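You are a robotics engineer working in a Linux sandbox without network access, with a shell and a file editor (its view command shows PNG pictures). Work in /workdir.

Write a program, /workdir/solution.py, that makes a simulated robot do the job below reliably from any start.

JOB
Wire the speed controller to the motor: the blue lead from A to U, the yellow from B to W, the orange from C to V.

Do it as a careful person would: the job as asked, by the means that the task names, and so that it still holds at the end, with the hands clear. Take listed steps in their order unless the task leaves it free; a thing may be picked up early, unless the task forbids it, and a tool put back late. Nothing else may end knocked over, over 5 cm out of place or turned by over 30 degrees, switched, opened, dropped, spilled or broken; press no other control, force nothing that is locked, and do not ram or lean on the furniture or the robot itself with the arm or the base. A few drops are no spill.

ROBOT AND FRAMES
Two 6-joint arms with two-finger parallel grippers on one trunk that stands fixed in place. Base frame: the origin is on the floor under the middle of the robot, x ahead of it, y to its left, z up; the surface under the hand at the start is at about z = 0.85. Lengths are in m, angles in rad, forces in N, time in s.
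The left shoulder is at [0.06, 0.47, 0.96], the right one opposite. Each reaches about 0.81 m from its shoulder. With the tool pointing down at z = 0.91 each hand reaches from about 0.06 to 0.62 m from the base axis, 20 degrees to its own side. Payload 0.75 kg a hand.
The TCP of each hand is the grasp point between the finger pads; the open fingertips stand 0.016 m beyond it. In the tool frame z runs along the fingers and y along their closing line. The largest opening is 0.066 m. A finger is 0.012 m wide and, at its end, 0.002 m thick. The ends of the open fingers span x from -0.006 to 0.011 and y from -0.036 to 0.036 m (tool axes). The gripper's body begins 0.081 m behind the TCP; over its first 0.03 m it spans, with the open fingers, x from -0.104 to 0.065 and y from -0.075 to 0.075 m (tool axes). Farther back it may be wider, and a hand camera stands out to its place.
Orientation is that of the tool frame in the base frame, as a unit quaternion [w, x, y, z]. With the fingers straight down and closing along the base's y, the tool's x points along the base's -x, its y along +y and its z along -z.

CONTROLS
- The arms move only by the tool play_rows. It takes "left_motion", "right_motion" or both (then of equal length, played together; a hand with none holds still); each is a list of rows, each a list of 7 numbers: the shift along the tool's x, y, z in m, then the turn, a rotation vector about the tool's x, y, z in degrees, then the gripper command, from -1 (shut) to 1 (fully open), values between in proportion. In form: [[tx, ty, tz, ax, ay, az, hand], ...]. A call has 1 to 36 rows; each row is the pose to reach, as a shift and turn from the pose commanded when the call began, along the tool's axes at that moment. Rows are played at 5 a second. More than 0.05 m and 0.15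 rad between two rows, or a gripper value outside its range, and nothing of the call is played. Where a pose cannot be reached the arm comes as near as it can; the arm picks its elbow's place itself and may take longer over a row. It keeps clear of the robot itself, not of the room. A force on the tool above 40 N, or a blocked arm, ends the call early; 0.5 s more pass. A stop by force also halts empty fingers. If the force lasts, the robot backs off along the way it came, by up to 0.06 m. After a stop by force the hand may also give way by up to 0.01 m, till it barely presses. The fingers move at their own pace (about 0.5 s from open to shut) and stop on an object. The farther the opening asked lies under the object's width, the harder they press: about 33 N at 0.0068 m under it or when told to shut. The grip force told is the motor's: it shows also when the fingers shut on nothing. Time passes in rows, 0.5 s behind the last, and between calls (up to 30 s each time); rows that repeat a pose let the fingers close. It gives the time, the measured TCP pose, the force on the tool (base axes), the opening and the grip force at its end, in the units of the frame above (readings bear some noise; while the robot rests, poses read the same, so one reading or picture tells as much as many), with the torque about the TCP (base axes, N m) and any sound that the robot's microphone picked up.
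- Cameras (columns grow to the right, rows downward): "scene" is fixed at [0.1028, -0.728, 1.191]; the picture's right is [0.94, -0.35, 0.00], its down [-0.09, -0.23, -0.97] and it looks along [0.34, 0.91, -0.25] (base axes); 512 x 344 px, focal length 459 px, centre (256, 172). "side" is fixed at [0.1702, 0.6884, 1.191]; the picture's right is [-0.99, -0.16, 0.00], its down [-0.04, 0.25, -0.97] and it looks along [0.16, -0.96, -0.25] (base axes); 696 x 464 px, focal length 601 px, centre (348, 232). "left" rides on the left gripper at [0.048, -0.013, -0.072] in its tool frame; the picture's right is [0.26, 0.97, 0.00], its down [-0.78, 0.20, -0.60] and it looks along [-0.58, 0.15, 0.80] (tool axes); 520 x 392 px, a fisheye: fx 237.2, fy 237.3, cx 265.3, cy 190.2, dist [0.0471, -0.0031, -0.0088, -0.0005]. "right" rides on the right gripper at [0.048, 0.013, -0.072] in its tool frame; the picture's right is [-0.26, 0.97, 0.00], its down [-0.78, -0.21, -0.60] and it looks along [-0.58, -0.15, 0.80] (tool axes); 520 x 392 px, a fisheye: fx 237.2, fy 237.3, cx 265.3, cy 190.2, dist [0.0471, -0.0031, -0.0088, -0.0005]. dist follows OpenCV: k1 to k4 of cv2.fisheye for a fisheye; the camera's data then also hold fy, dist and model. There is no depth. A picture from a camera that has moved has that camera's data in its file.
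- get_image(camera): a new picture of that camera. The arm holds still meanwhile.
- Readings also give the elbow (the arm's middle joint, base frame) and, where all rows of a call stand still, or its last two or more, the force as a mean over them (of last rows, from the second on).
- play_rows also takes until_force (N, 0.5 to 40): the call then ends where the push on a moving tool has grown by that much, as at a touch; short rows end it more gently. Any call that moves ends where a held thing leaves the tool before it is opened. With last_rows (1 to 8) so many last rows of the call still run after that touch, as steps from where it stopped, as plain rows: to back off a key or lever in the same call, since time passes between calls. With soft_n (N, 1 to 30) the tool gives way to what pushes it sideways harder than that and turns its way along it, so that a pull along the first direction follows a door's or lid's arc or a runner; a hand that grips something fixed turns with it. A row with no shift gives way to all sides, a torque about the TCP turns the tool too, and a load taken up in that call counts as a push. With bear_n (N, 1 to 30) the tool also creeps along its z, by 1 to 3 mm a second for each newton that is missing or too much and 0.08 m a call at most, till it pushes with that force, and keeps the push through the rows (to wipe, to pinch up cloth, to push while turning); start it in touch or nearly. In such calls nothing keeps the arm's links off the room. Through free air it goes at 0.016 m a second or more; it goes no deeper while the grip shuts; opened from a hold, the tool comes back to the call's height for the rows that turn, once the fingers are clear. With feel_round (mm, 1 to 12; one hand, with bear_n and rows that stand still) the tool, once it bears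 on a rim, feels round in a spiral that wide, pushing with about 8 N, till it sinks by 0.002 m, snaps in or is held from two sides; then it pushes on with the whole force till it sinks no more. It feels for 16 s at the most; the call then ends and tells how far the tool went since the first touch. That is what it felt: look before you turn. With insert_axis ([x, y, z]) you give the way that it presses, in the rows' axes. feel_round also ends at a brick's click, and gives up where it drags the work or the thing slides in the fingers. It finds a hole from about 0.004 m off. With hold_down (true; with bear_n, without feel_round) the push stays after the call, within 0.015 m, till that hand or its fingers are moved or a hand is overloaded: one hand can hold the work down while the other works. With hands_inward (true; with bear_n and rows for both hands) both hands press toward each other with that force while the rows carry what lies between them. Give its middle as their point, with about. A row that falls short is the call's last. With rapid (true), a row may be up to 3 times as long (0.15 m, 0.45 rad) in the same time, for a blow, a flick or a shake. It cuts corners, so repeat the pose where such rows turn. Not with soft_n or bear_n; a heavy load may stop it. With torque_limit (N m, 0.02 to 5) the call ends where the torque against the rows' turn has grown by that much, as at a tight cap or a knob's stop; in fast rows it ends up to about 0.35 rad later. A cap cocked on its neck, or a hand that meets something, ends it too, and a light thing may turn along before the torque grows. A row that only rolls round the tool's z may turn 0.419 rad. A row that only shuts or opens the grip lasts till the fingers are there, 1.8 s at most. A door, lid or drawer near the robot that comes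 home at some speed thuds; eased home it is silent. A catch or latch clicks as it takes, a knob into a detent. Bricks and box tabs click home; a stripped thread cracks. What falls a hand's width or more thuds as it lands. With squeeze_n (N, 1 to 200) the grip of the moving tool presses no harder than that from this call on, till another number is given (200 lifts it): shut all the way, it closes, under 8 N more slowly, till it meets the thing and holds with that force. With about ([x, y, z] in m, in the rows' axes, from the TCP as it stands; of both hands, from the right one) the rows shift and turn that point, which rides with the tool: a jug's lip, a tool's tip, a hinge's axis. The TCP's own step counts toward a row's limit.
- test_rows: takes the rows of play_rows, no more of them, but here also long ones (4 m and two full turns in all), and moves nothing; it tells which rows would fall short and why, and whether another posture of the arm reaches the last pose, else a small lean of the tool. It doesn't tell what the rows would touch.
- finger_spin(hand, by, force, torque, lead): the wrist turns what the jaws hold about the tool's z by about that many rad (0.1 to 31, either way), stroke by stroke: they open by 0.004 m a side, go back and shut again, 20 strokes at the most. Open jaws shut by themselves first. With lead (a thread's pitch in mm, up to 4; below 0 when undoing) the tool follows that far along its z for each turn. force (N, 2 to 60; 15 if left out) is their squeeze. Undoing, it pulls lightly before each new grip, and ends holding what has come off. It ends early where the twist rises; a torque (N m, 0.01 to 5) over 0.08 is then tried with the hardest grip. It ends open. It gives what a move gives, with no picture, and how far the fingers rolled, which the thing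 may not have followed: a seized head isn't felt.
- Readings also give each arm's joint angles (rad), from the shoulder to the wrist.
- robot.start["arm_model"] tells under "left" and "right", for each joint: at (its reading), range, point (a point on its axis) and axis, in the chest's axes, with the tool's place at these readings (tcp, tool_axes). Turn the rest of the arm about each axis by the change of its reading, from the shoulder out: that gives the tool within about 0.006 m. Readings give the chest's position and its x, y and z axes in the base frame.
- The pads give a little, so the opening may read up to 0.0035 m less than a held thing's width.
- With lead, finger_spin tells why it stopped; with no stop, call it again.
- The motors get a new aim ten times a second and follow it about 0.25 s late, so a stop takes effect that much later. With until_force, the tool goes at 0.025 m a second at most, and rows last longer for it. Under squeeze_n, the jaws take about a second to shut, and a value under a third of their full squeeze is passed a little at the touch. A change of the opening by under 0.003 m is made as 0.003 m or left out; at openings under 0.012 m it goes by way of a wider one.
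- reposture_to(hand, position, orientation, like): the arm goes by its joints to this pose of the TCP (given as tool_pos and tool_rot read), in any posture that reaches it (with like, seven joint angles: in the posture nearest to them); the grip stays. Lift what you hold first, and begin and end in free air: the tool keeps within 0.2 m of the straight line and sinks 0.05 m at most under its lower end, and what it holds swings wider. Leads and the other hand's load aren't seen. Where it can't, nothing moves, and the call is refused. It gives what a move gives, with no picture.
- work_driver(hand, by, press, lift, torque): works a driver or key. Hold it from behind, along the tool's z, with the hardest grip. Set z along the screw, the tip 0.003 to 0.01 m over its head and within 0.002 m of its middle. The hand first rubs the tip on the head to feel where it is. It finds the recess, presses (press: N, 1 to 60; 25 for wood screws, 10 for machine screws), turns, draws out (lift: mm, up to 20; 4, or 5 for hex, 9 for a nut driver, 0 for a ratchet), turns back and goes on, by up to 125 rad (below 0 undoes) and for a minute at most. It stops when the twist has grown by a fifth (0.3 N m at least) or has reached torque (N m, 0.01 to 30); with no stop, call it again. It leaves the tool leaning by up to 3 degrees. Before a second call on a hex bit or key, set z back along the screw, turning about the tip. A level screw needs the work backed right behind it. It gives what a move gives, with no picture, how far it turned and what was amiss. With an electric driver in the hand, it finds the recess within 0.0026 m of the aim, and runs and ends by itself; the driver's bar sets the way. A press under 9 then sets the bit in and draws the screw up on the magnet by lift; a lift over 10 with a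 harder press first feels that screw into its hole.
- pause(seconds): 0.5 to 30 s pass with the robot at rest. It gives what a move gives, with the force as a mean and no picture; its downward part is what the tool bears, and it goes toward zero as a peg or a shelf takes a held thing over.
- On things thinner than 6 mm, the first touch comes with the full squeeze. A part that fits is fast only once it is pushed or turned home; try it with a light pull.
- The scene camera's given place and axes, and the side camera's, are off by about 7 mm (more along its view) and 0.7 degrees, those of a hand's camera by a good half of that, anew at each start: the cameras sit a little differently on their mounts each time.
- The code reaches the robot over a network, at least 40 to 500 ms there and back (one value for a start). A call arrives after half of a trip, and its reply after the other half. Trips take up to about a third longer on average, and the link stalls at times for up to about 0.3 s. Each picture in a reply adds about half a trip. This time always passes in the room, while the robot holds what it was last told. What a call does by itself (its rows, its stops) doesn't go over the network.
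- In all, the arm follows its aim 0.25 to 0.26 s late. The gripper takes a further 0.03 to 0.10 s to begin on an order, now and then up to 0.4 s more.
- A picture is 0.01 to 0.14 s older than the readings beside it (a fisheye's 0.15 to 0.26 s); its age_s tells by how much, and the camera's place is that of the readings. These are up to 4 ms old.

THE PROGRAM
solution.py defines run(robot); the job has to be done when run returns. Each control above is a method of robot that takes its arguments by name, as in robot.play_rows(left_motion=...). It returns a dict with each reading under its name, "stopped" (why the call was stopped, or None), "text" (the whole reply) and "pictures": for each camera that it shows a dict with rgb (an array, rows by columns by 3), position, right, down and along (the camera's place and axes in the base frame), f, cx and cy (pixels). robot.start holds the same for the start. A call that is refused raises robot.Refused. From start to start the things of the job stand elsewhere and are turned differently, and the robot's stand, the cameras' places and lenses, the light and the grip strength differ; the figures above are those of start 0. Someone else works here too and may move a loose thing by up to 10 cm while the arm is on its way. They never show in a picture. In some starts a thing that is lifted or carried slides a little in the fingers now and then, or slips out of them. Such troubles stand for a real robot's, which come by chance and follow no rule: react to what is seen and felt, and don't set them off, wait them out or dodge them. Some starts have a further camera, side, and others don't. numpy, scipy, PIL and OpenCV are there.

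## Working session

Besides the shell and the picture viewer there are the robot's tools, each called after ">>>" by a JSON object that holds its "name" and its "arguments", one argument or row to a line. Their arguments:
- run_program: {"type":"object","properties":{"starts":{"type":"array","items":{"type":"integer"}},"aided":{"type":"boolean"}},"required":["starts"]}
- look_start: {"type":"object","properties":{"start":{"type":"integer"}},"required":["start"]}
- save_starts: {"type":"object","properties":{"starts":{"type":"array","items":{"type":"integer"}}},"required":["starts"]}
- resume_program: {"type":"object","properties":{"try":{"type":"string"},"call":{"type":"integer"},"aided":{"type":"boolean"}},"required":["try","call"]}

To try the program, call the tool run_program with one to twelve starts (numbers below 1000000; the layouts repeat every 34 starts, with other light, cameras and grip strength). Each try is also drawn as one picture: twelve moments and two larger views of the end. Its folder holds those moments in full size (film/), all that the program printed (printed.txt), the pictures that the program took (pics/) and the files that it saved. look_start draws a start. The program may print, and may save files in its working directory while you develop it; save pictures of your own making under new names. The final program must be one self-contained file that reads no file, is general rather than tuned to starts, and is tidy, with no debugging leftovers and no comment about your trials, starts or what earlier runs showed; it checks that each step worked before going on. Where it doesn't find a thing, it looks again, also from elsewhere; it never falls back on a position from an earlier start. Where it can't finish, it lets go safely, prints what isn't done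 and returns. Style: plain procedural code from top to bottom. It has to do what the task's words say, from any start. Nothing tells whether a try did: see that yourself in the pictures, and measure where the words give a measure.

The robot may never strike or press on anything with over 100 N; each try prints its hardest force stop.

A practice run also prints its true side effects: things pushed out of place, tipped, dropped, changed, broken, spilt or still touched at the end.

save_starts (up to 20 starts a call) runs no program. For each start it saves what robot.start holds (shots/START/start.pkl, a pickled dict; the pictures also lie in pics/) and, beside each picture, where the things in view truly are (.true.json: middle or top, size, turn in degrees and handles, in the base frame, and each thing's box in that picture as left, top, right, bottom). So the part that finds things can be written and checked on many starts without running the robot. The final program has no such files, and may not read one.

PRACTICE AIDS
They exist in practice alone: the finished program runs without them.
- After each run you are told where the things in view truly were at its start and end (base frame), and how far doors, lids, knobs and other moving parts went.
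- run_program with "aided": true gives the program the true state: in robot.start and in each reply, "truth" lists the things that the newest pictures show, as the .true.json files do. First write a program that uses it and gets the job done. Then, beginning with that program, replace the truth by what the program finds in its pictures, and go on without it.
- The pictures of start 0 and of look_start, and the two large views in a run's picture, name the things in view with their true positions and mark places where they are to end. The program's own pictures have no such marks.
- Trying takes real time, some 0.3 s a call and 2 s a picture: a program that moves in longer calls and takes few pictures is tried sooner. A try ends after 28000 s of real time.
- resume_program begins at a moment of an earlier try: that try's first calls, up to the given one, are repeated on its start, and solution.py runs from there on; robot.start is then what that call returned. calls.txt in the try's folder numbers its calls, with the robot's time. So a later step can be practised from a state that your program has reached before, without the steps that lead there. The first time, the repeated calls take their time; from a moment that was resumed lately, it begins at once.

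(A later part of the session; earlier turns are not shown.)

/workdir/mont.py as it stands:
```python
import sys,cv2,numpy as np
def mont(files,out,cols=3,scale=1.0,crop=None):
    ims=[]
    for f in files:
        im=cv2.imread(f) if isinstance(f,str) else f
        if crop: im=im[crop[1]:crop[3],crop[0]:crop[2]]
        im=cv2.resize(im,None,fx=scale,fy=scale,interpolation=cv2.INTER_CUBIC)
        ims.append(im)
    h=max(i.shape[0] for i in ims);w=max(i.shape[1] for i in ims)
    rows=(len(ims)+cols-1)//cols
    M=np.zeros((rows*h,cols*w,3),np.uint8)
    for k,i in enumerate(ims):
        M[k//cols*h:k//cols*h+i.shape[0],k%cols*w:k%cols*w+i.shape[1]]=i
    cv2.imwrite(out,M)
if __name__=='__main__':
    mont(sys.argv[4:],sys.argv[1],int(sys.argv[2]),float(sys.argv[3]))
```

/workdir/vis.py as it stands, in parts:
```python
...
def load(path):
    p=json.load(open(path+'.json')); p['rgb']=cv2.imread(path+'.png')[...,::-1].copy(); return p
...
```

```bash
cd /workdir && cat runs/010_start0/printed.txt | cut -c1-420 | head -80
```

```text
[5 p1 6s] left True [101.2 100.  106.8]
[10 p3 11s] right True [100.5 100.  100.3]
[12 p4 15s] search True
[23 p9 33s] yellow [-61.6 184.1   5.8] 0.9959226381261428
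[23 p9 33s] yellow [-80.5  88.9   6.8] 0.8807639851963714
    miss [ 0.4 -1.7  1.  -1.2 -2.  -0. ] tips -0.32196857496580833 plug 4.686626209600149 [-2.   2.1 13.4]
    width 0.0109
    held [ -0.5   0.4   0.3   0.   -8.3 -13.7] 0.94 [ 0.6  0.1  0.4  0.1 26.6  7. ]
    held [-0.1 -0.1  0.1  0.   5.7  2.1] 0.94 [ 0.6  0.1  0.4  0.1 26.1  6.9]
[34 p14 45s] standoff tip [-25.   -1.1  -2.1] axis [999.9  -2.6 -12. ] F [-0.1 -0.1  1.7] [ 0.6  0.5 -0.3] [(True, 0.97, 60)]
       truth tip [-27.5   0.    0. ] -90.0 89 stand [0.487, -0.015, 0.883] -90.0
[35 p14 50s] True
[37 p15 52s] True
[37 p15 52s] touch [12.6 41.7 61.4] [-1.6 -2.5  7.6]
[38 p15 53s] hold 12 [13.2 40.9 61.7] [-1.1 -3.7 15.7]
[39 p15 55s] hold 26 [13.6 40.4 61.9] [ 8.   1.7 31.7]
    held [-0.3 -0.   0.2  0.   7.6  4. ] 0.96 [ 0.6  0.1  0.4  0.1 25.6  6.7]
[41 p16 56s] near tip [-13.3   0.2  -0. ] axis [999.9  -1.4 -14.1] F [-3.6  2.9  0. ] [ 6.6  1.6 31. ] [(True, 0.92, 65)]
       truth tip [-14.5   0.    1. ] -90.0 89 stand [0.487, -0.015, 0.883] -90.0
    held [-0.1  0.   0.   0.   5.3  2.8] 0.98 [ 0.6  0.1  0.4  0.1 25.4  6.6]
[43 p17 58s] near tip [-3.9  1.5  0.2] axis [1000.     0.4   -5.4] F [-3.2  3.6  1.1] [ 6.8  2.1 31.3] [(True, 1.0, 71)]
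       truth tip [-5.5  2.   1. ] -90.0 90 stand [0.487, -0.015, 0.883] -90.0
   !! play_rows stopped in row 3 (left hand): it sank and bears again, or is held from two sides; the commanded pose is now the measured one []
time: 65.1
left_tool_pos: [0.4442, 0.113, 0.8951]
left_tool_rot: [0.109, -0.034, 0.977, -0.181]
left_force: [-3.4, 3.2, 6.0]
left_mean force: [-10.44, 6.55, 2.58]
left_ft_torque: [-0.05, -0.21, 0.02]
left_grip_width: 0.0109
left_gripper_force: 33.0
left_joint angles: [0.703, 0.417, 0.0, 1.613, 0.183, 0.71, 0.656]
left_elbow: [0.194, 0.3562, 1.2101]
right_tool_pos: [0.4675, 0.0224, 0.9229]
right_tool_rot: [0.153, -0.398, 0.884, 0.193]
right_force: [-1.6, -2.0, 1.7]
right_mean force: [7.71, 2.26, 30.46]
right_ft_torque: [0.02, -0.02, 0.01]
right_grip_width: 0.0
right_gripper_force: 25.5
right_joint angles: [0.806, 0.794, 0.0, 0.873, 0.274, 1.049, -0.126]
right_elbow: [0.2372, -0.2849, 1.1281]
left joints allow a turn about the tool's z of: [3.665, -2.269]
the left tool went since the first touch: [0.0068, -0.0004, -0.0003]
chest position: [-0.0003, -0.0, 0.9601]
chest axes: [[1.0, 0.0, 0.0
    held [ -0.2   0.1   0.6  -0.  -31.6  11.9] 1.0 [ 0.6  0.1  0.4  0.1 26.9  6.5]
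[45 p18 65s] felt tip [15.3  0.4 -1.1] axis [999.9  14.9   2.8] F [-3.4  3.2  6. ] [-1.6 -2.   1.7] [(True, 0.99, 73)]
       truth tip [13.5  0.   0. ] -89.0 90 stand [0.487, -0.015, 0.883] -90.0
[46 p18 67s] 8 [17.9  1.  -0.1] [-4.8 -1.  -7. ] []
[47 p18 68s] 8 [21.5  2.4  0.9] [ -3.1  -3.7 -11.8] []
    held [ 0.3  0.  -1.  -0.  31.9 -7.6] 0.96 [ 0.6  0.1  0.4  0.1 25.8  6.7]
[48 p19 68s] push 8 tip [17.3 -0.3 -2.7] axis [999.7   3.2 -22.2] F [ -3.1  -3.7 -11.8] [-1.4 -0.7 -0.5] [(True, 0.91, 75)]
       truth tip [15.4  0.3  0. ] -91.0 89 stand [0.49, -0.014, 0.884] -91.0
[49 p19 70s] 12 [24.9  3.5 -0.5] [ -6.1  -2.4 -12.4] []
[50 p19 71s] 12 [29.4  4.8  0.7] [ -5.4  -3.3 -14.5] []
    held [ 0.1 -0.1 -1.1 -0.  58.3 -6.7] 0.85 [ 0.6  0.1  0.4  0.1 24.   7.2]
[51 p20 71s] push 12 tip [29.5  4.  -1.2] axis [998.6 -40.9 -33.4] F [ -5.4  -3.3 -14.5] [1.4 0.4 2.4] [(False, 0.23, 79)]
       truth tip [12.9 -0.7  1. ] -92.0 88 stand [0.495, -0.011, 0.884] -94.0
[52 p20 72s] 16 [40.6 10.9  1.9] [ -5.2  -2.3 -11.5] []
[53 p20 73s] 16 [49.9 16.4  5. ] [ -5.8  -1.8 -10.8] []
    held [  0.1  -0.1  -2.   -0.   95.4 -16.1] 0.75 [ 0.7  0.2  0.5  0.1 21.7  7.7]
[54 p21 73s] push 16 tip [49.8 14.9  1.9] axis [993.  -97.5 -67.4] F [ -5.8  -1.8 -10.8] [-0.2  0.   0.5] [(False, 0.1, 87)]
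       truth tip [13.2 -0.7  5. ] -95.0 85 stand [0.506, -0.002, 0.886] -98.0
[55 p21 75s] 20 [64.2 22.8  9. ] [ -6.2  -3.5 -11.1] []
[56 p21 76s] 20 [75.2 28.6 14. ] [-9.1 -2.7 -7.7] []
    held [  0.6  -0.6  -1.6  -0.  102.6 -32.6] 0.46 [ 0.8  0.3  0.7  0.1 32.5 11.8]
[57 p22 76s] push 20 tip [75.5 26.5 11.3] axis [ 982.7 -159.4  -94.6] F [-9.1 -2.7 -7.7] [ 0.1 -0.4 -0.8] [(False, 0.11, 65)]
       truth tip [14.4 -0.9 14. ] -95.0 77 stand [0.521, 0.01, 0.889] -102.0
[58 p22 78s] 24 [93.8 35.3 22.3] [-7.8 -3.  -3.1] []
[59 p22 80s] 24 [109.3  40.3  35.2] [-7.9 -5.1 -6.5] []
    held [ -0.4   0.3   1.   -0.   19.9 -13.5] 0.15 [ 1.3  0.4  1.   0.1 37.4 15. ]
[60 p23 80s] push 24 tip [109.3  40.3  35.2] axis [ 991.1 -132.4  -11.1] F [-7.9 -5.1 -6.5] [ 0.9  0.2 -0.2] [(False, 0.0, 0)]
       truth tip [20.4  1.1 33. ] -94.0 59 stand [0.54, 0.021, 0.895] -105.0
[61 p23 82s] 28 [129.2  53.8  47.3] [-7.2 -5.4 -8. ] []
   !! play_rows stopped in row 4 (left hand): the held thing left the tool; the commanded pose is now the measured one []
[62 p23 83s] 28 [169.8 106.1  64.7] [-0.4  0.1 -1.7] []
[63 p24 83s] push 28 tip [169.8 106.1  64.7] axis [996.5  -0.1  83.1] F [-0.4  0.1 -1.7] [0. 0. 0.] [(False, 0.0, 0)]
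       truth tip [13.7  0.1  0. ] -109.0 91 stand [0.522, 0.056, 0.883] -108.0
[64 p24 86s] 32 [204.6 157.1  84.9] [ 2.8 -0.4 -2.1] []
```

```bash
cd /workdir && grep -n -i "feel\|sank\|touch\|stopped" runs/007_start0/printed.txt runs/007_start0/calls.txt | cut -c1-400; python3 - <<'E'
import pickle
D=pickle.load(open('runs/007_start0/log.pkl','rb'))
print(type(D), D.keys() if isinstance(D,dict) else D[0].keys())
D=pickle.load(open('runs/010_start0/log.pkl','rb'))
print(D['calls'][43][2]['text'][800:]); print(D['calls'][43][2].keys())
E
```

```text
runs/007_start0/printed.txt:45:the left tool went since the first touch: [0.0334, -0.0053, -0.0008]
runs/007_start0/printed.txt:48:feel left 33.0 [0.465, 0.031, 0.8931] m-c [40.  -3.  -9.9] [ 2.1  3.3 -1.6] [-17.2, 5.6, 2.6] 0.0109 NoneTraceback (most recent call last):
  File "<stdin>", line 3, in <module>
AttributeError: 'list' object has no attribute 'keys'
```

```bash
cd /workdir && python3 -c "
from mont import *
import glob
P=sorted(glob.glob('runs/010_start0/pics/0*png'))[4:]
print([p[-13:] for p in P])
mont([P[i] for i in (6,9,17,18)],'v/a.png',2,1.4)
"; cat lay.py | head -30; python3 -c "
import pickle
L=pickle.load(open('/workdir/lay.pkl','rb')); print(type(L)); print(L[0])"
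```

```text
['/003_left.png', '/006_left.png', '009_right.png', '012_right.png', '014_right.png', '017_right.png', '019_right.png', '/023_left.png', '/026_left.png', '/028_left.png', '/031_left.png', '/033_left.png', '/035_left.png', '/039_left.png', '/041_left.png', '044_right.png', '/050_left.png', '/052_left.png', '/055_left.png', '/058_left.png', '/062_left.png', '/065_left.png', '/069_left.png', '/072_left.png', '/076_left.png', '/080_left.png', '/084_left.png', '085_right.png']
import json,glob,pickle,numpy as np
L={}
for s in range(34):
    T={}
    for f in glob.glob(f'shots/{s}/pics/*.true.json'):
        for t in json.load(open(f))['things']:
            T[(t['name'],tuple(t['centre']))]=t
    L[s]=list(T.values())
pickle.dump(L,open('lay.pkl','wb'))
for s in L:
    st=[t for t in L[s] if t['name']=='motor test stand'][0]; c=np.array(st['centre'])-[0.032,0,0]
    o=f"{s:2d} face {c[0]:.3f} {c[1]:+.3f} |"
    for col in ['blue','orange','yellow']:
        P=sorted([t for t in L[s] if t['name']==col+' plug'],key=lambda t:t['centre'][1])
        o+=' '+col[0]+' '+' '.join(f"({(t['centre'][0]-c[0])*1000:4.0f},{(t['centre'][1]-c[1])*1000:4.0f})" for t in P)+f" {P[0]['yaw']+90:3.0f}"
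    b=[t for t in L[s] if t['name']=='servo test board']
    if b: o+=f" | board ({(b[0]['centre'][0]-c[0])*1000:4.0f},{(b[0]['centre'][1]-c[1])*1000:4.0f}) {b[0]['yaw']+90:.0f}"
    print(o)
print(b)
<class 'dict'>
[{'name': 'yellow lead', 'centre': [0.298, 0.137, 0.853], 'corners': [[0.362, 0.174, 0.856], [0.286, 0.177, 0.852], [0.267, 0.107, 0.852], [0.343, 0.079, 0.856]], 'top_z': 0.856, 'box': [250, 63, 338, 145]}, {'name': 'yellow plug', 'centre': [0.385, 0.169, 0.856], 'size': [0.012, 0.012, 0.049], 'yaw': -101.0, 'tilt': 90, 'foot_top_z': [0.85, 0.862], 'box': [294, 143, 315, 170]}, {'name': 'yellow plug', 'centre': [0.366, 0.075, 0.856], 'size': [0.012, 0.012, 0.049], 'yaw': -101.0, 'tilt': 90, 'foot_top_z': [0.85, 0.862], 'box': [236, 114, 254, 146]}, {'name': 'orange lead', 'centre': [0.288, -0.045, 0.853], 'corners': [[0.343, -0.093, 0.856], [0.343, 0.003, 0.856], [0.268, -0.009, 0.852], [0.263, -0.081, 0.852]], 'top_z': 0.856, 'box': [121, 17, 208, 110]}, {'name': 'orange plug', 'centre': [0.366, 0.003, 0.856], 'size': [0.012, 0.012, 0.049], 'yaw': -90.0, 'tilt': 90, 'foot_top_z': [0.85, 0.862], 'box': [187, 103, 199, 136]}, {'name': 'orange plug', 'centre': [0.366, -0.093, 0.856], 'size': [0.012, 0.012, 0.049], 'yaw': -90.0, 'tilt': 90, 'foot_top_z': [0.85, 0.862], 'box': [120, 90, 135, 125]}, {'name': 'blue lead', 'centre': [0.289, -0.179, 0.853], 'corners': [[0.345, -0.226, 0.856], [0.344, -0.13, 0.856], [0.258, -0.151, 0.852], [0.263, -0.212, 0.852]], 'top_z': 0.856, 'box': [39, 2, 128, 105]}, {'name': 'blue plug', 'centre': [0.367, -0.13, 0.856], 'size': [0.012, 0.012, 0.049], 'yaw': -89.0, 'tilt': 90, 'foot_top_z': [0.85, 0.862], 'box': [97, 87, 113, 122]}, {'name': 'blue plug', 'centre': [0.369, -0.226, 0.856], 'size': [0.012, 0.012, 0.049], 'yaw': -89.0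, 'tilt': 90, 'foot_top_z': [0.85, 0.862], 'box': [47, 80, 65, 117]}, {'name': 'motor test stand', 'centre': [0.487, -0.015, 0.883], 'size': [0.31, 0.066, 0.067], 'yaw': -90.0, 'tilt': 0, 'foot_top_z': [0.85, 0.917], 'box': [90, 144, 270, 235]}, {'name': 'receiver switch', 'centre': [0.563, -0.096, 0.873], 'handles': [[0.563, -0.096, 0.873]], 'moves': 'slides', 'axis': [0.1, -0.99, 0.0], 'now': 0.0, 'shut_open': [0.0, 0.01]}, {'name': 'servo test board', 'centre': [0.595, -0.14, 0.872], 'size': [0.15, 0.095, 0.045], 'yaw': -84.0, 'tilt': 0, 'foot_top_z': [0.85, 0.895], 'box': [85, 225, 154, 238]}, {'name': 'servo arm', 'centre': [0.627, -0.182, 0.899], 'moves': 'turns', 'axis': [0.0, 0.0, 1.0], 'pivot': [0.615, -0.183, 0.898], 'now': -0.0, 'shut_open': [-50.0, 50.0]}]
```

View /workdir/v/a.png

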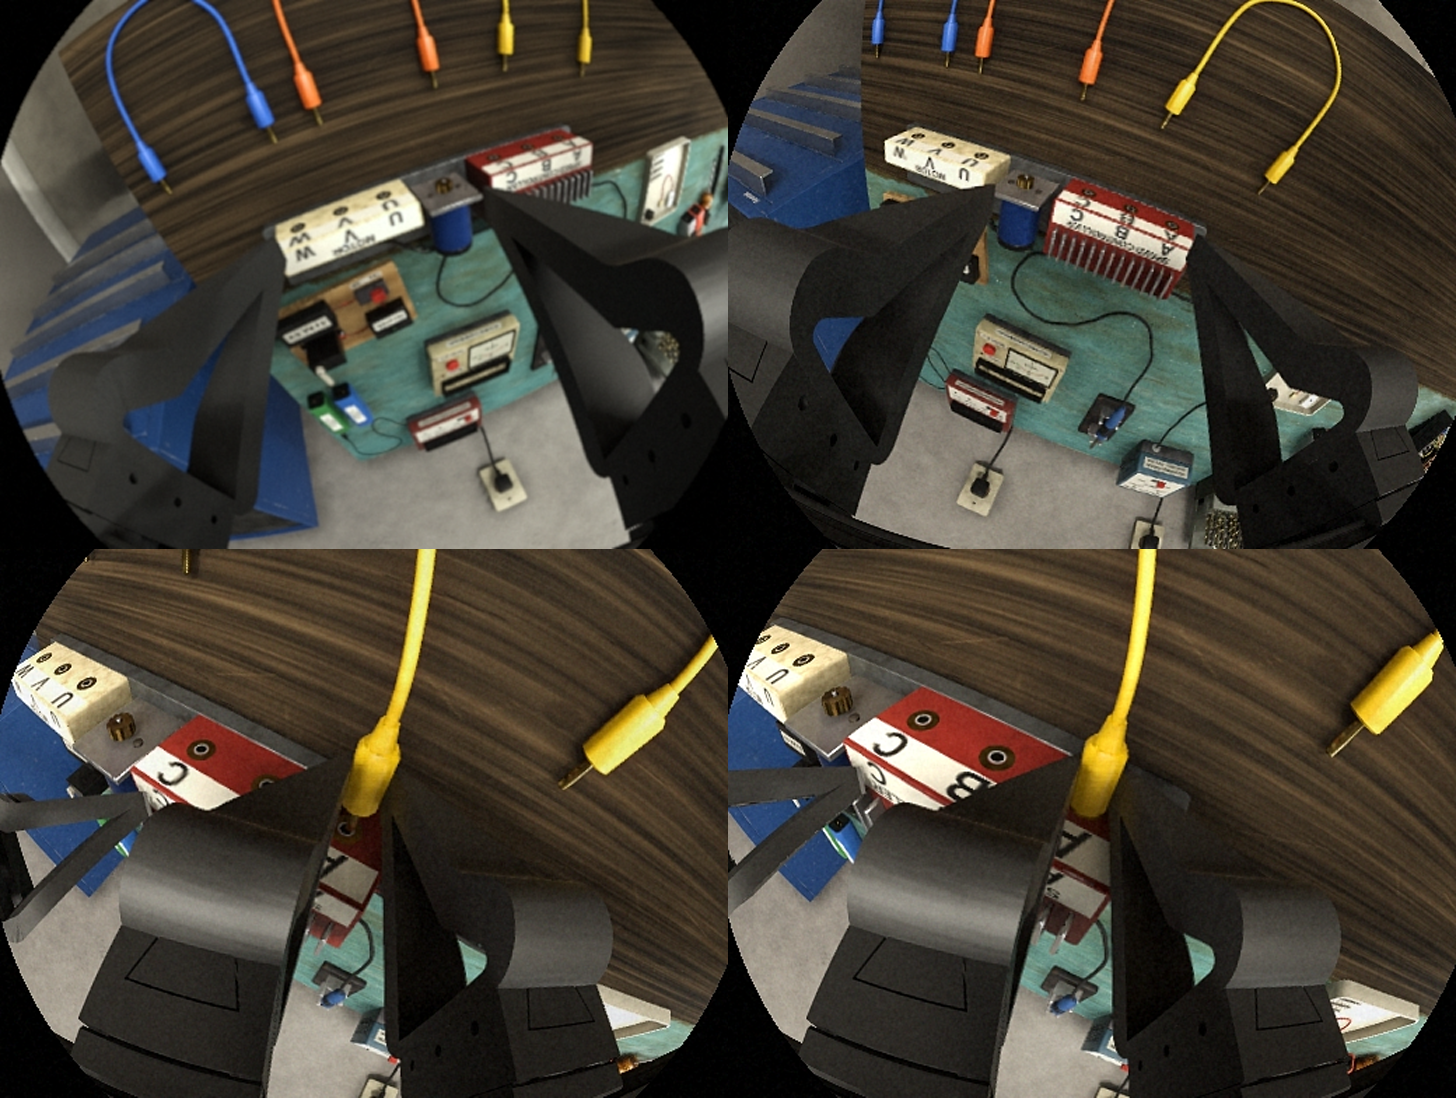

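```bash
cd /workdir && sed -n 22,62p runs/007_start0/printed.txt | cut -c1-260; python3 - <<'E'
import pickle
D=pickle.load(open('runs/010_start0/log.pkl','rb'))
print(D['calls'][43][2]['text'][800:]); print(list(D['calls'][43][2].keys()))
E
python3 lay.py | head -34
```

```text
go left 19.5 [0.4213, 0.0385, 0.8876] m-c [ -2.7   3.5 -12.4] [ 1.2  0.9 -0.1] [-3.1, 3.1, -1.3] 0.0109 None
{'name': 'orange plug', 'centre': [0.42, 0.036, 0.875], 'size': [0.012, 0.012, 0.049], 'yaw': -91.0, 'tilt': 89, 'foot_top_z': [0.869, 0.882]}
go left 20.6 [0.422, 0.0379, 0.891] m-c [ -3.    3.9 -12. ] [1.2 0.9 0. ] [-2.7, 4.0, -1.1] 0.0109 None
time: 33.0
left_tool_pos: [0.465, 0.031, 0.8931]
left_tool_rot: [0.102, 0.016, 0.994, 0.016]
left_force: [-17.2, 5.6, 2.6]
left_mean force: [-14.57, 8.05, 1.98]
left_ft_torque: [-0.24, -0.14, -0.06]
left_grip_width: 0.0109
left_gripper_force: 32.8
left_joint angles: [0.885, 0.923, 0.0, 0.663, -0.178, 1.45, 0.862]
left_elbow: [0.2339, 0.257, 1.0932]
right_tool_pos: [0.422, -0.1268, 0.9224]
right_tool_rot: [0.188, -0.623, 0.741, 0.168]
right_force: [-1.9, -1.0, 0.9]
right_mean force: [-2.52, -1.23, 0.73]
right_ft_torque: [-0.04, 0.07, 0.02]
right_grip_width: 0.066
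right_gripper_force: 0.2
right_joint angles: [0.616, 0.335, 0.0, 1.672, 0.497, 0.833, -1.066]
right_elbow: [0.186, -0.3801, 1.2239]
left joints allow a turn about the tool's z of: [3.84, -2.094]
the left tool went since the first touch: [0.0334, -0.0053, -0.0008]
chest position: [-0.0005, 0.0001, 0.9601]
chest axes: [[1.0, 0.0, 0.0005], [0.0, 1.0, -0.0001], [-0.0005, 0.0001, 1.0]]
feel left 33.0 [0.465, 0.031, 0.8931] m-c [40.  -3.  -9.9] [ 2.1  3.3 -1.6] [-17.2, 5.6, 2.6] 0.0109 None
{'name': 'orange plug', 'centre': [0.462, 0.029, 0.882], 'size': [0.012, 0.012, 0.049], 'yaw': -91.0, 'tilt': 91, 'foot_top_z': [0.875, 0.888]} {'name': 'motor test stand', 'centre': [0.507, -0.022, 0.883], 'size': [0.31, 0.066, 0.067], 'yaw': -91.0, 'tilt': 0
open left 34.5 [0.4658, 0.0297, 0.8938] m-c [40.8 -4.3 -9.2] [ 1.9  2.8 -1.3] [-15.1, 3.6, 0.2] 0.0223 None
{'name': 'orange plug', 'centre': [0.462, 0.029, 0.882], 'size': [0.012, 0.012, 0.049], 'yaw': -91.0, 'tilt': 91, 'foot_top_z': [0.875, 0.888]} {'name': 'motor test stand', 'centre': [0.507, -0.022, 0.883], 'size': [0.31, 0.066, 0.067], 'yaw': -91.0, 'tilt': 0
up left 36.2 [0.4892, 0.0609, 0.9388] m-c [64.2 26.9 35.8] [3.5 2.2 2.3] [-0.6, 0.0, -2.4] 0.0226 None
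{'name': 'orange plug', 'centre': [0.463, 0.029, 0.882], 'size': [0.012, 0.012, 0.049], 'yaw': -91.0, 'tilt': 91, 'foot_top_z': [0.875, 0.888]} {'name': 'motor test stand', 'centre': [0.508, -0.022, 0.883], 'size': [0.31, 0.066, 0.067], 'yaw': -91.0, 'tilt': 0
....................................................................................................................................................................................................................................................................
ouch: [0.0068, -0.0004, -0.0003]
chest position: [-0.0003, -0.0, 0.9601]
chest axes: [[1.0, 0.0, 0.0003], [0.0, 1.0, 0.0], [-0.0003, 0.0, 1.0]]
heard: snap
stopped in row 3 (left hand): it sank and bears again, or is held from two sides; the commanded pose is now the measured one
['stopped', 'text', 'time', 'left_tool_pos', 'left_tool_rot', 'left_force', 'left_mean force', 'left_ft_torque', 'left_grip_width', 'left_gripper_force', 'left_joint angles', 'left_elbow', 'right_tool_pos', 'right_tool_rot', 'right_force', 'right_mean force', 'right_ft_torque', 'right_grip_width', 'right_gripper_force', 'right_joint angles', 'right_elbow', "left joints allow a turn about the tool's z of", 'the left tool went since the first touch', 'chest position', 'chest axes', 'heard', 'stopped in row 3 (left hand)', 'truth']
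 0 face 0.455 -0.015 | b ( -86,-211) ( -88,-115)   1 o ( -89, -78) ( -89,  18)   0 y ( -89,  90) ( -70, 184) -11 | board ( 140,-125) 6
 1 face 0.455 +0.085 | b (-106,-192) (-120, -97)   8 o ( -72, -32) (-108,  57)  22 y ( -82, 123) ( -26, 201) -36 | board ( 140,-125) 6
 2 face 0.497 +0.078 | b ( -53,-178) ( -58, -82)   3 o ( -81, -31) ( -90,  64)   5 y ( -60, 111) ( -89, 203)  17 | board ( 148,-118) 6
 3 face 0.446 +0.019 | b ( -50,-227) ( -45,-131)  -3 o ( -66, -81) (-117,   1)  32 y ( -60,  87) ( -82, 181)  13 | board ( 149,-159) 6
 4 face 0.496 -0.034 | b (-116,-175) (-100, -80)  -9 o ( -77, -47) ( -70,  49)  -4 y (-105, 102) (-117, 197)   7 | board ( 149,-106) 6
 5 face 0.501 +0.055 | b (-136,-173) (-138, -77)   1 o ( -66, -28) ( -97,  63)  19 y (  58, 200) (  18, 287)  25 | board ( 144, -95) 6
 6 face 0.400 -0.072 | b ( -53,-209) ( -55,-113)   1 o ( -81, -39) ( -81,  57)   0 y ( -97, 123) ( -92, 219)  -3 | board ( 145,-118) 6
 7 face 0.405 +0.035 | b ( -62,-202) ( -58,-106)  -2 o ( -86, -70) ( -86,  26)   0 y (-116, 114) ( -59, 191) -37 | board ( 140,-125) 6
 8 face 0.445 +0.008 | b ( -87,-170) ( -56, -79) -19 o ( -55,  70) ( -65, 166)   6 y (  14, 208) (  30, 302)  -9 | board ( 150, -98) 6
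 9 face 0.446 +0.034 | b ( -55,-185) ( -67, -89)   7 o ( -77, -44) ( -51,  48) -16 y ( -86, 111) ( -52, 201) -21 | board ( 149,-124) 6
10 face 0.405 -0.015 | b ( -64,-218) ( -54,-122)  -6 o ( -53,  -5) ( -85,  86)  19 y ( -83, 136) ( -50, 226) -20 | board ( 140,-125) 6
11 face 0.400 +0.008 | b (-121,-181) (-128, -85)   5 o ( -85, -42) ( -52,  48) -20 y ( -57, 135) ( -74, 230)  10 | board ( 145, -98) 6
12 face 0.505 +0.085 | b ( -80,-191) ( -92, -96)   7 o ( -58, -58) ( -84,  34)  16 y (-141, 100) (-126, 195)  -9 | board ( 140,-125) 6
13 face 0.399 -0.003 | b ( -79,-212) ( -99,-118)  12 o (-100, -48) ( -57,  38) -27 y ( -70, 116) ( -38, 206) -19 | board ( 146,-137) 6
14 face 0.505 -0.065 | b (  -6,-206) ( -48,-119)  26 o ( -79, -61) ( -99,  33)  12 y ( -55, 152) ( -29, 245) -16 | board ( 140,-125) 6
15 face 0.452 +0.130 | b ( -82,-199) ( -66,-105)  -9 o ( -59, -12) ( -62,  84)   1 y ( -80,  18) ( -88, 114)   3 | board ( 143,-120) 6
16 face 0.502 +0.092 | b ( -67,-201) ( -71,-105)   2 o ( -45,  34) ( -52, 130)   4 y ( -79, -11) (-114,  79)  21 | board ( 143,-132) 6
17 face 0.454 -0.020 | b ( -92,-209) ( -75,-115) -10 o (-102, -25) ( -78,  68) -14 y ( -59, 108) ( -54, 204)  -3 | board ( 141,-120) 6
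18 face 0.457 +0.104 | b (-112,-219) ( -64,-136) -30 o (-111, -54) ( -65,  29) -29 y (-103, 112) ( -66, 200) -23 | board ( 138,-144) 6
19 face 0.449 +0.093 | b ( -53,-205) ( -47,-109)  -3 o ( -72, -70) ( -73,  26)   1 y ( -47,  93) ( -54, 189)   4 | board ( 146,-133) 6
20 face 0.402 -0.047 | b ( -79,-185) ( -88, -89)   5 o ( -60, -47) ( -75,  48)   9 y ( -72, 128) ( -99, 220)  16 | board ( 143, -93) 6
21 face 0.456 -0.008 | b (-142,-218) (-138,-122)  -2 o ( -61, -86) ( -70,  10)   6 y ( -79, 138) ( -73, 234)  -3 | board ( 139,-132) 6
22 face 0.406 +0.074 | b ( -82,-225) ( -86,-129)   2 o ( -63,   0) ( -71,  96)   4 y ( -93, -31) ( -94,  61)  -1 | board ( 139,-164) 6
23 face 0.405 +0.035 | b (-123,-209) (-154,-118)  19 o (-111, -59) ( -61,  23) -31 y ( -53,  92) ( -30, 186) -14 | board ( 140,-125) 6
24 face 0.398 +0.041 | b ( -52,-223) ( -67,-128)   9 o ( -56, -68) ( -90,  22)  21 y ( -65, 149) ( -30, 238) -22 | board ( 147,-131) 6
25 face 0.503 +0.048 | b (-118,-165) ( -64, -85) -34 o ( -66, -28) ( -96,  62)  20 y ( -79, 141) (-111, 231)  20 | board ( 142, -88) 6
26 face 0.455 +0.035 | b (-106,-186) (-121, -91)   9 o ( -52, -56) ( -77,  37)  15 y ( -67, 131) (-117, 214)  31 | board ( 140,-125) 6
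27 face 0.407 +0.052 | b ( -57,-222) ( -71,-127)   8 o ( -50, -90) ( -63,   5)   8 y (-118, 100) ( -99, 194) -11 | board ( 138,-142) 6
28 face 0.393 -0.023 | b (-137,-179) (-146, -83)   5 o ( -45, -29) ( -41,  67)  -2 y ( -55, 138) ( -84, 229)  18 | board ( 152,-117) 6
29 face 0.500 +0.064 | b ( -64,-173) ( -53, -78)  -6 o ( -61, -36) ( -61,  60)   0 y ( -27, 192) (  25, 273) -32 | board ( 145,-104) 6
30 face 0.450 +0.094 | b (-124,-201) (-108,-106)  -9 o ( -71, -68) ( -51,  26) -12 y ( -79, 114) ( -93, 209)   8 | board ( 145,-134) 6
31 face 0.405 +0.035 | b ( -84,-212) ( -74,-116)  -6 o ( -61, -48) ( -85,  45)  15 y ( -47, 112) ( -73, 205)  15 | board ( 140,-125) 6
32 face 0.455 +0.035 | b ( -97,-201) ( -77,-107) -12 o ( -50, -31) ( -46,  65)  -2 y ( -87, 150) ( -81, 246)  -4 | board ( 140,-125) 6
33 face 0.447 +0.011 | b ( -52,-240) ( -45,-144)  -4 o (-120, -68) ( -70,  14) -31 y ( -79, 111) ( -81, 207)   2 | board ( 148,-151) 6
```

```bash
cd /workdir && python3 - <<'E'
import pickle,glob
for r in ('008_start7','009_start0','010_start0'):
    D=pickle.load(open(f'runs/{r}/log.pkl','rb'))
    for i,c in enumerate(D['calls']):
        if 'heard' in c[2]: print(r,i+1,c[0],repr(c[2]['heard']),c[2].get('left_force'),c[2].get('stopped'))
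E
grep -rn heard runs/*/printed.txt | head
```

```text
010_start0 44 play_rows 'snap' [-3.4, 3.2, 6.0] stopped in row 3 (left hand): it sank and bears again, or is held from two sides; the commanded pose is now the measured one
```

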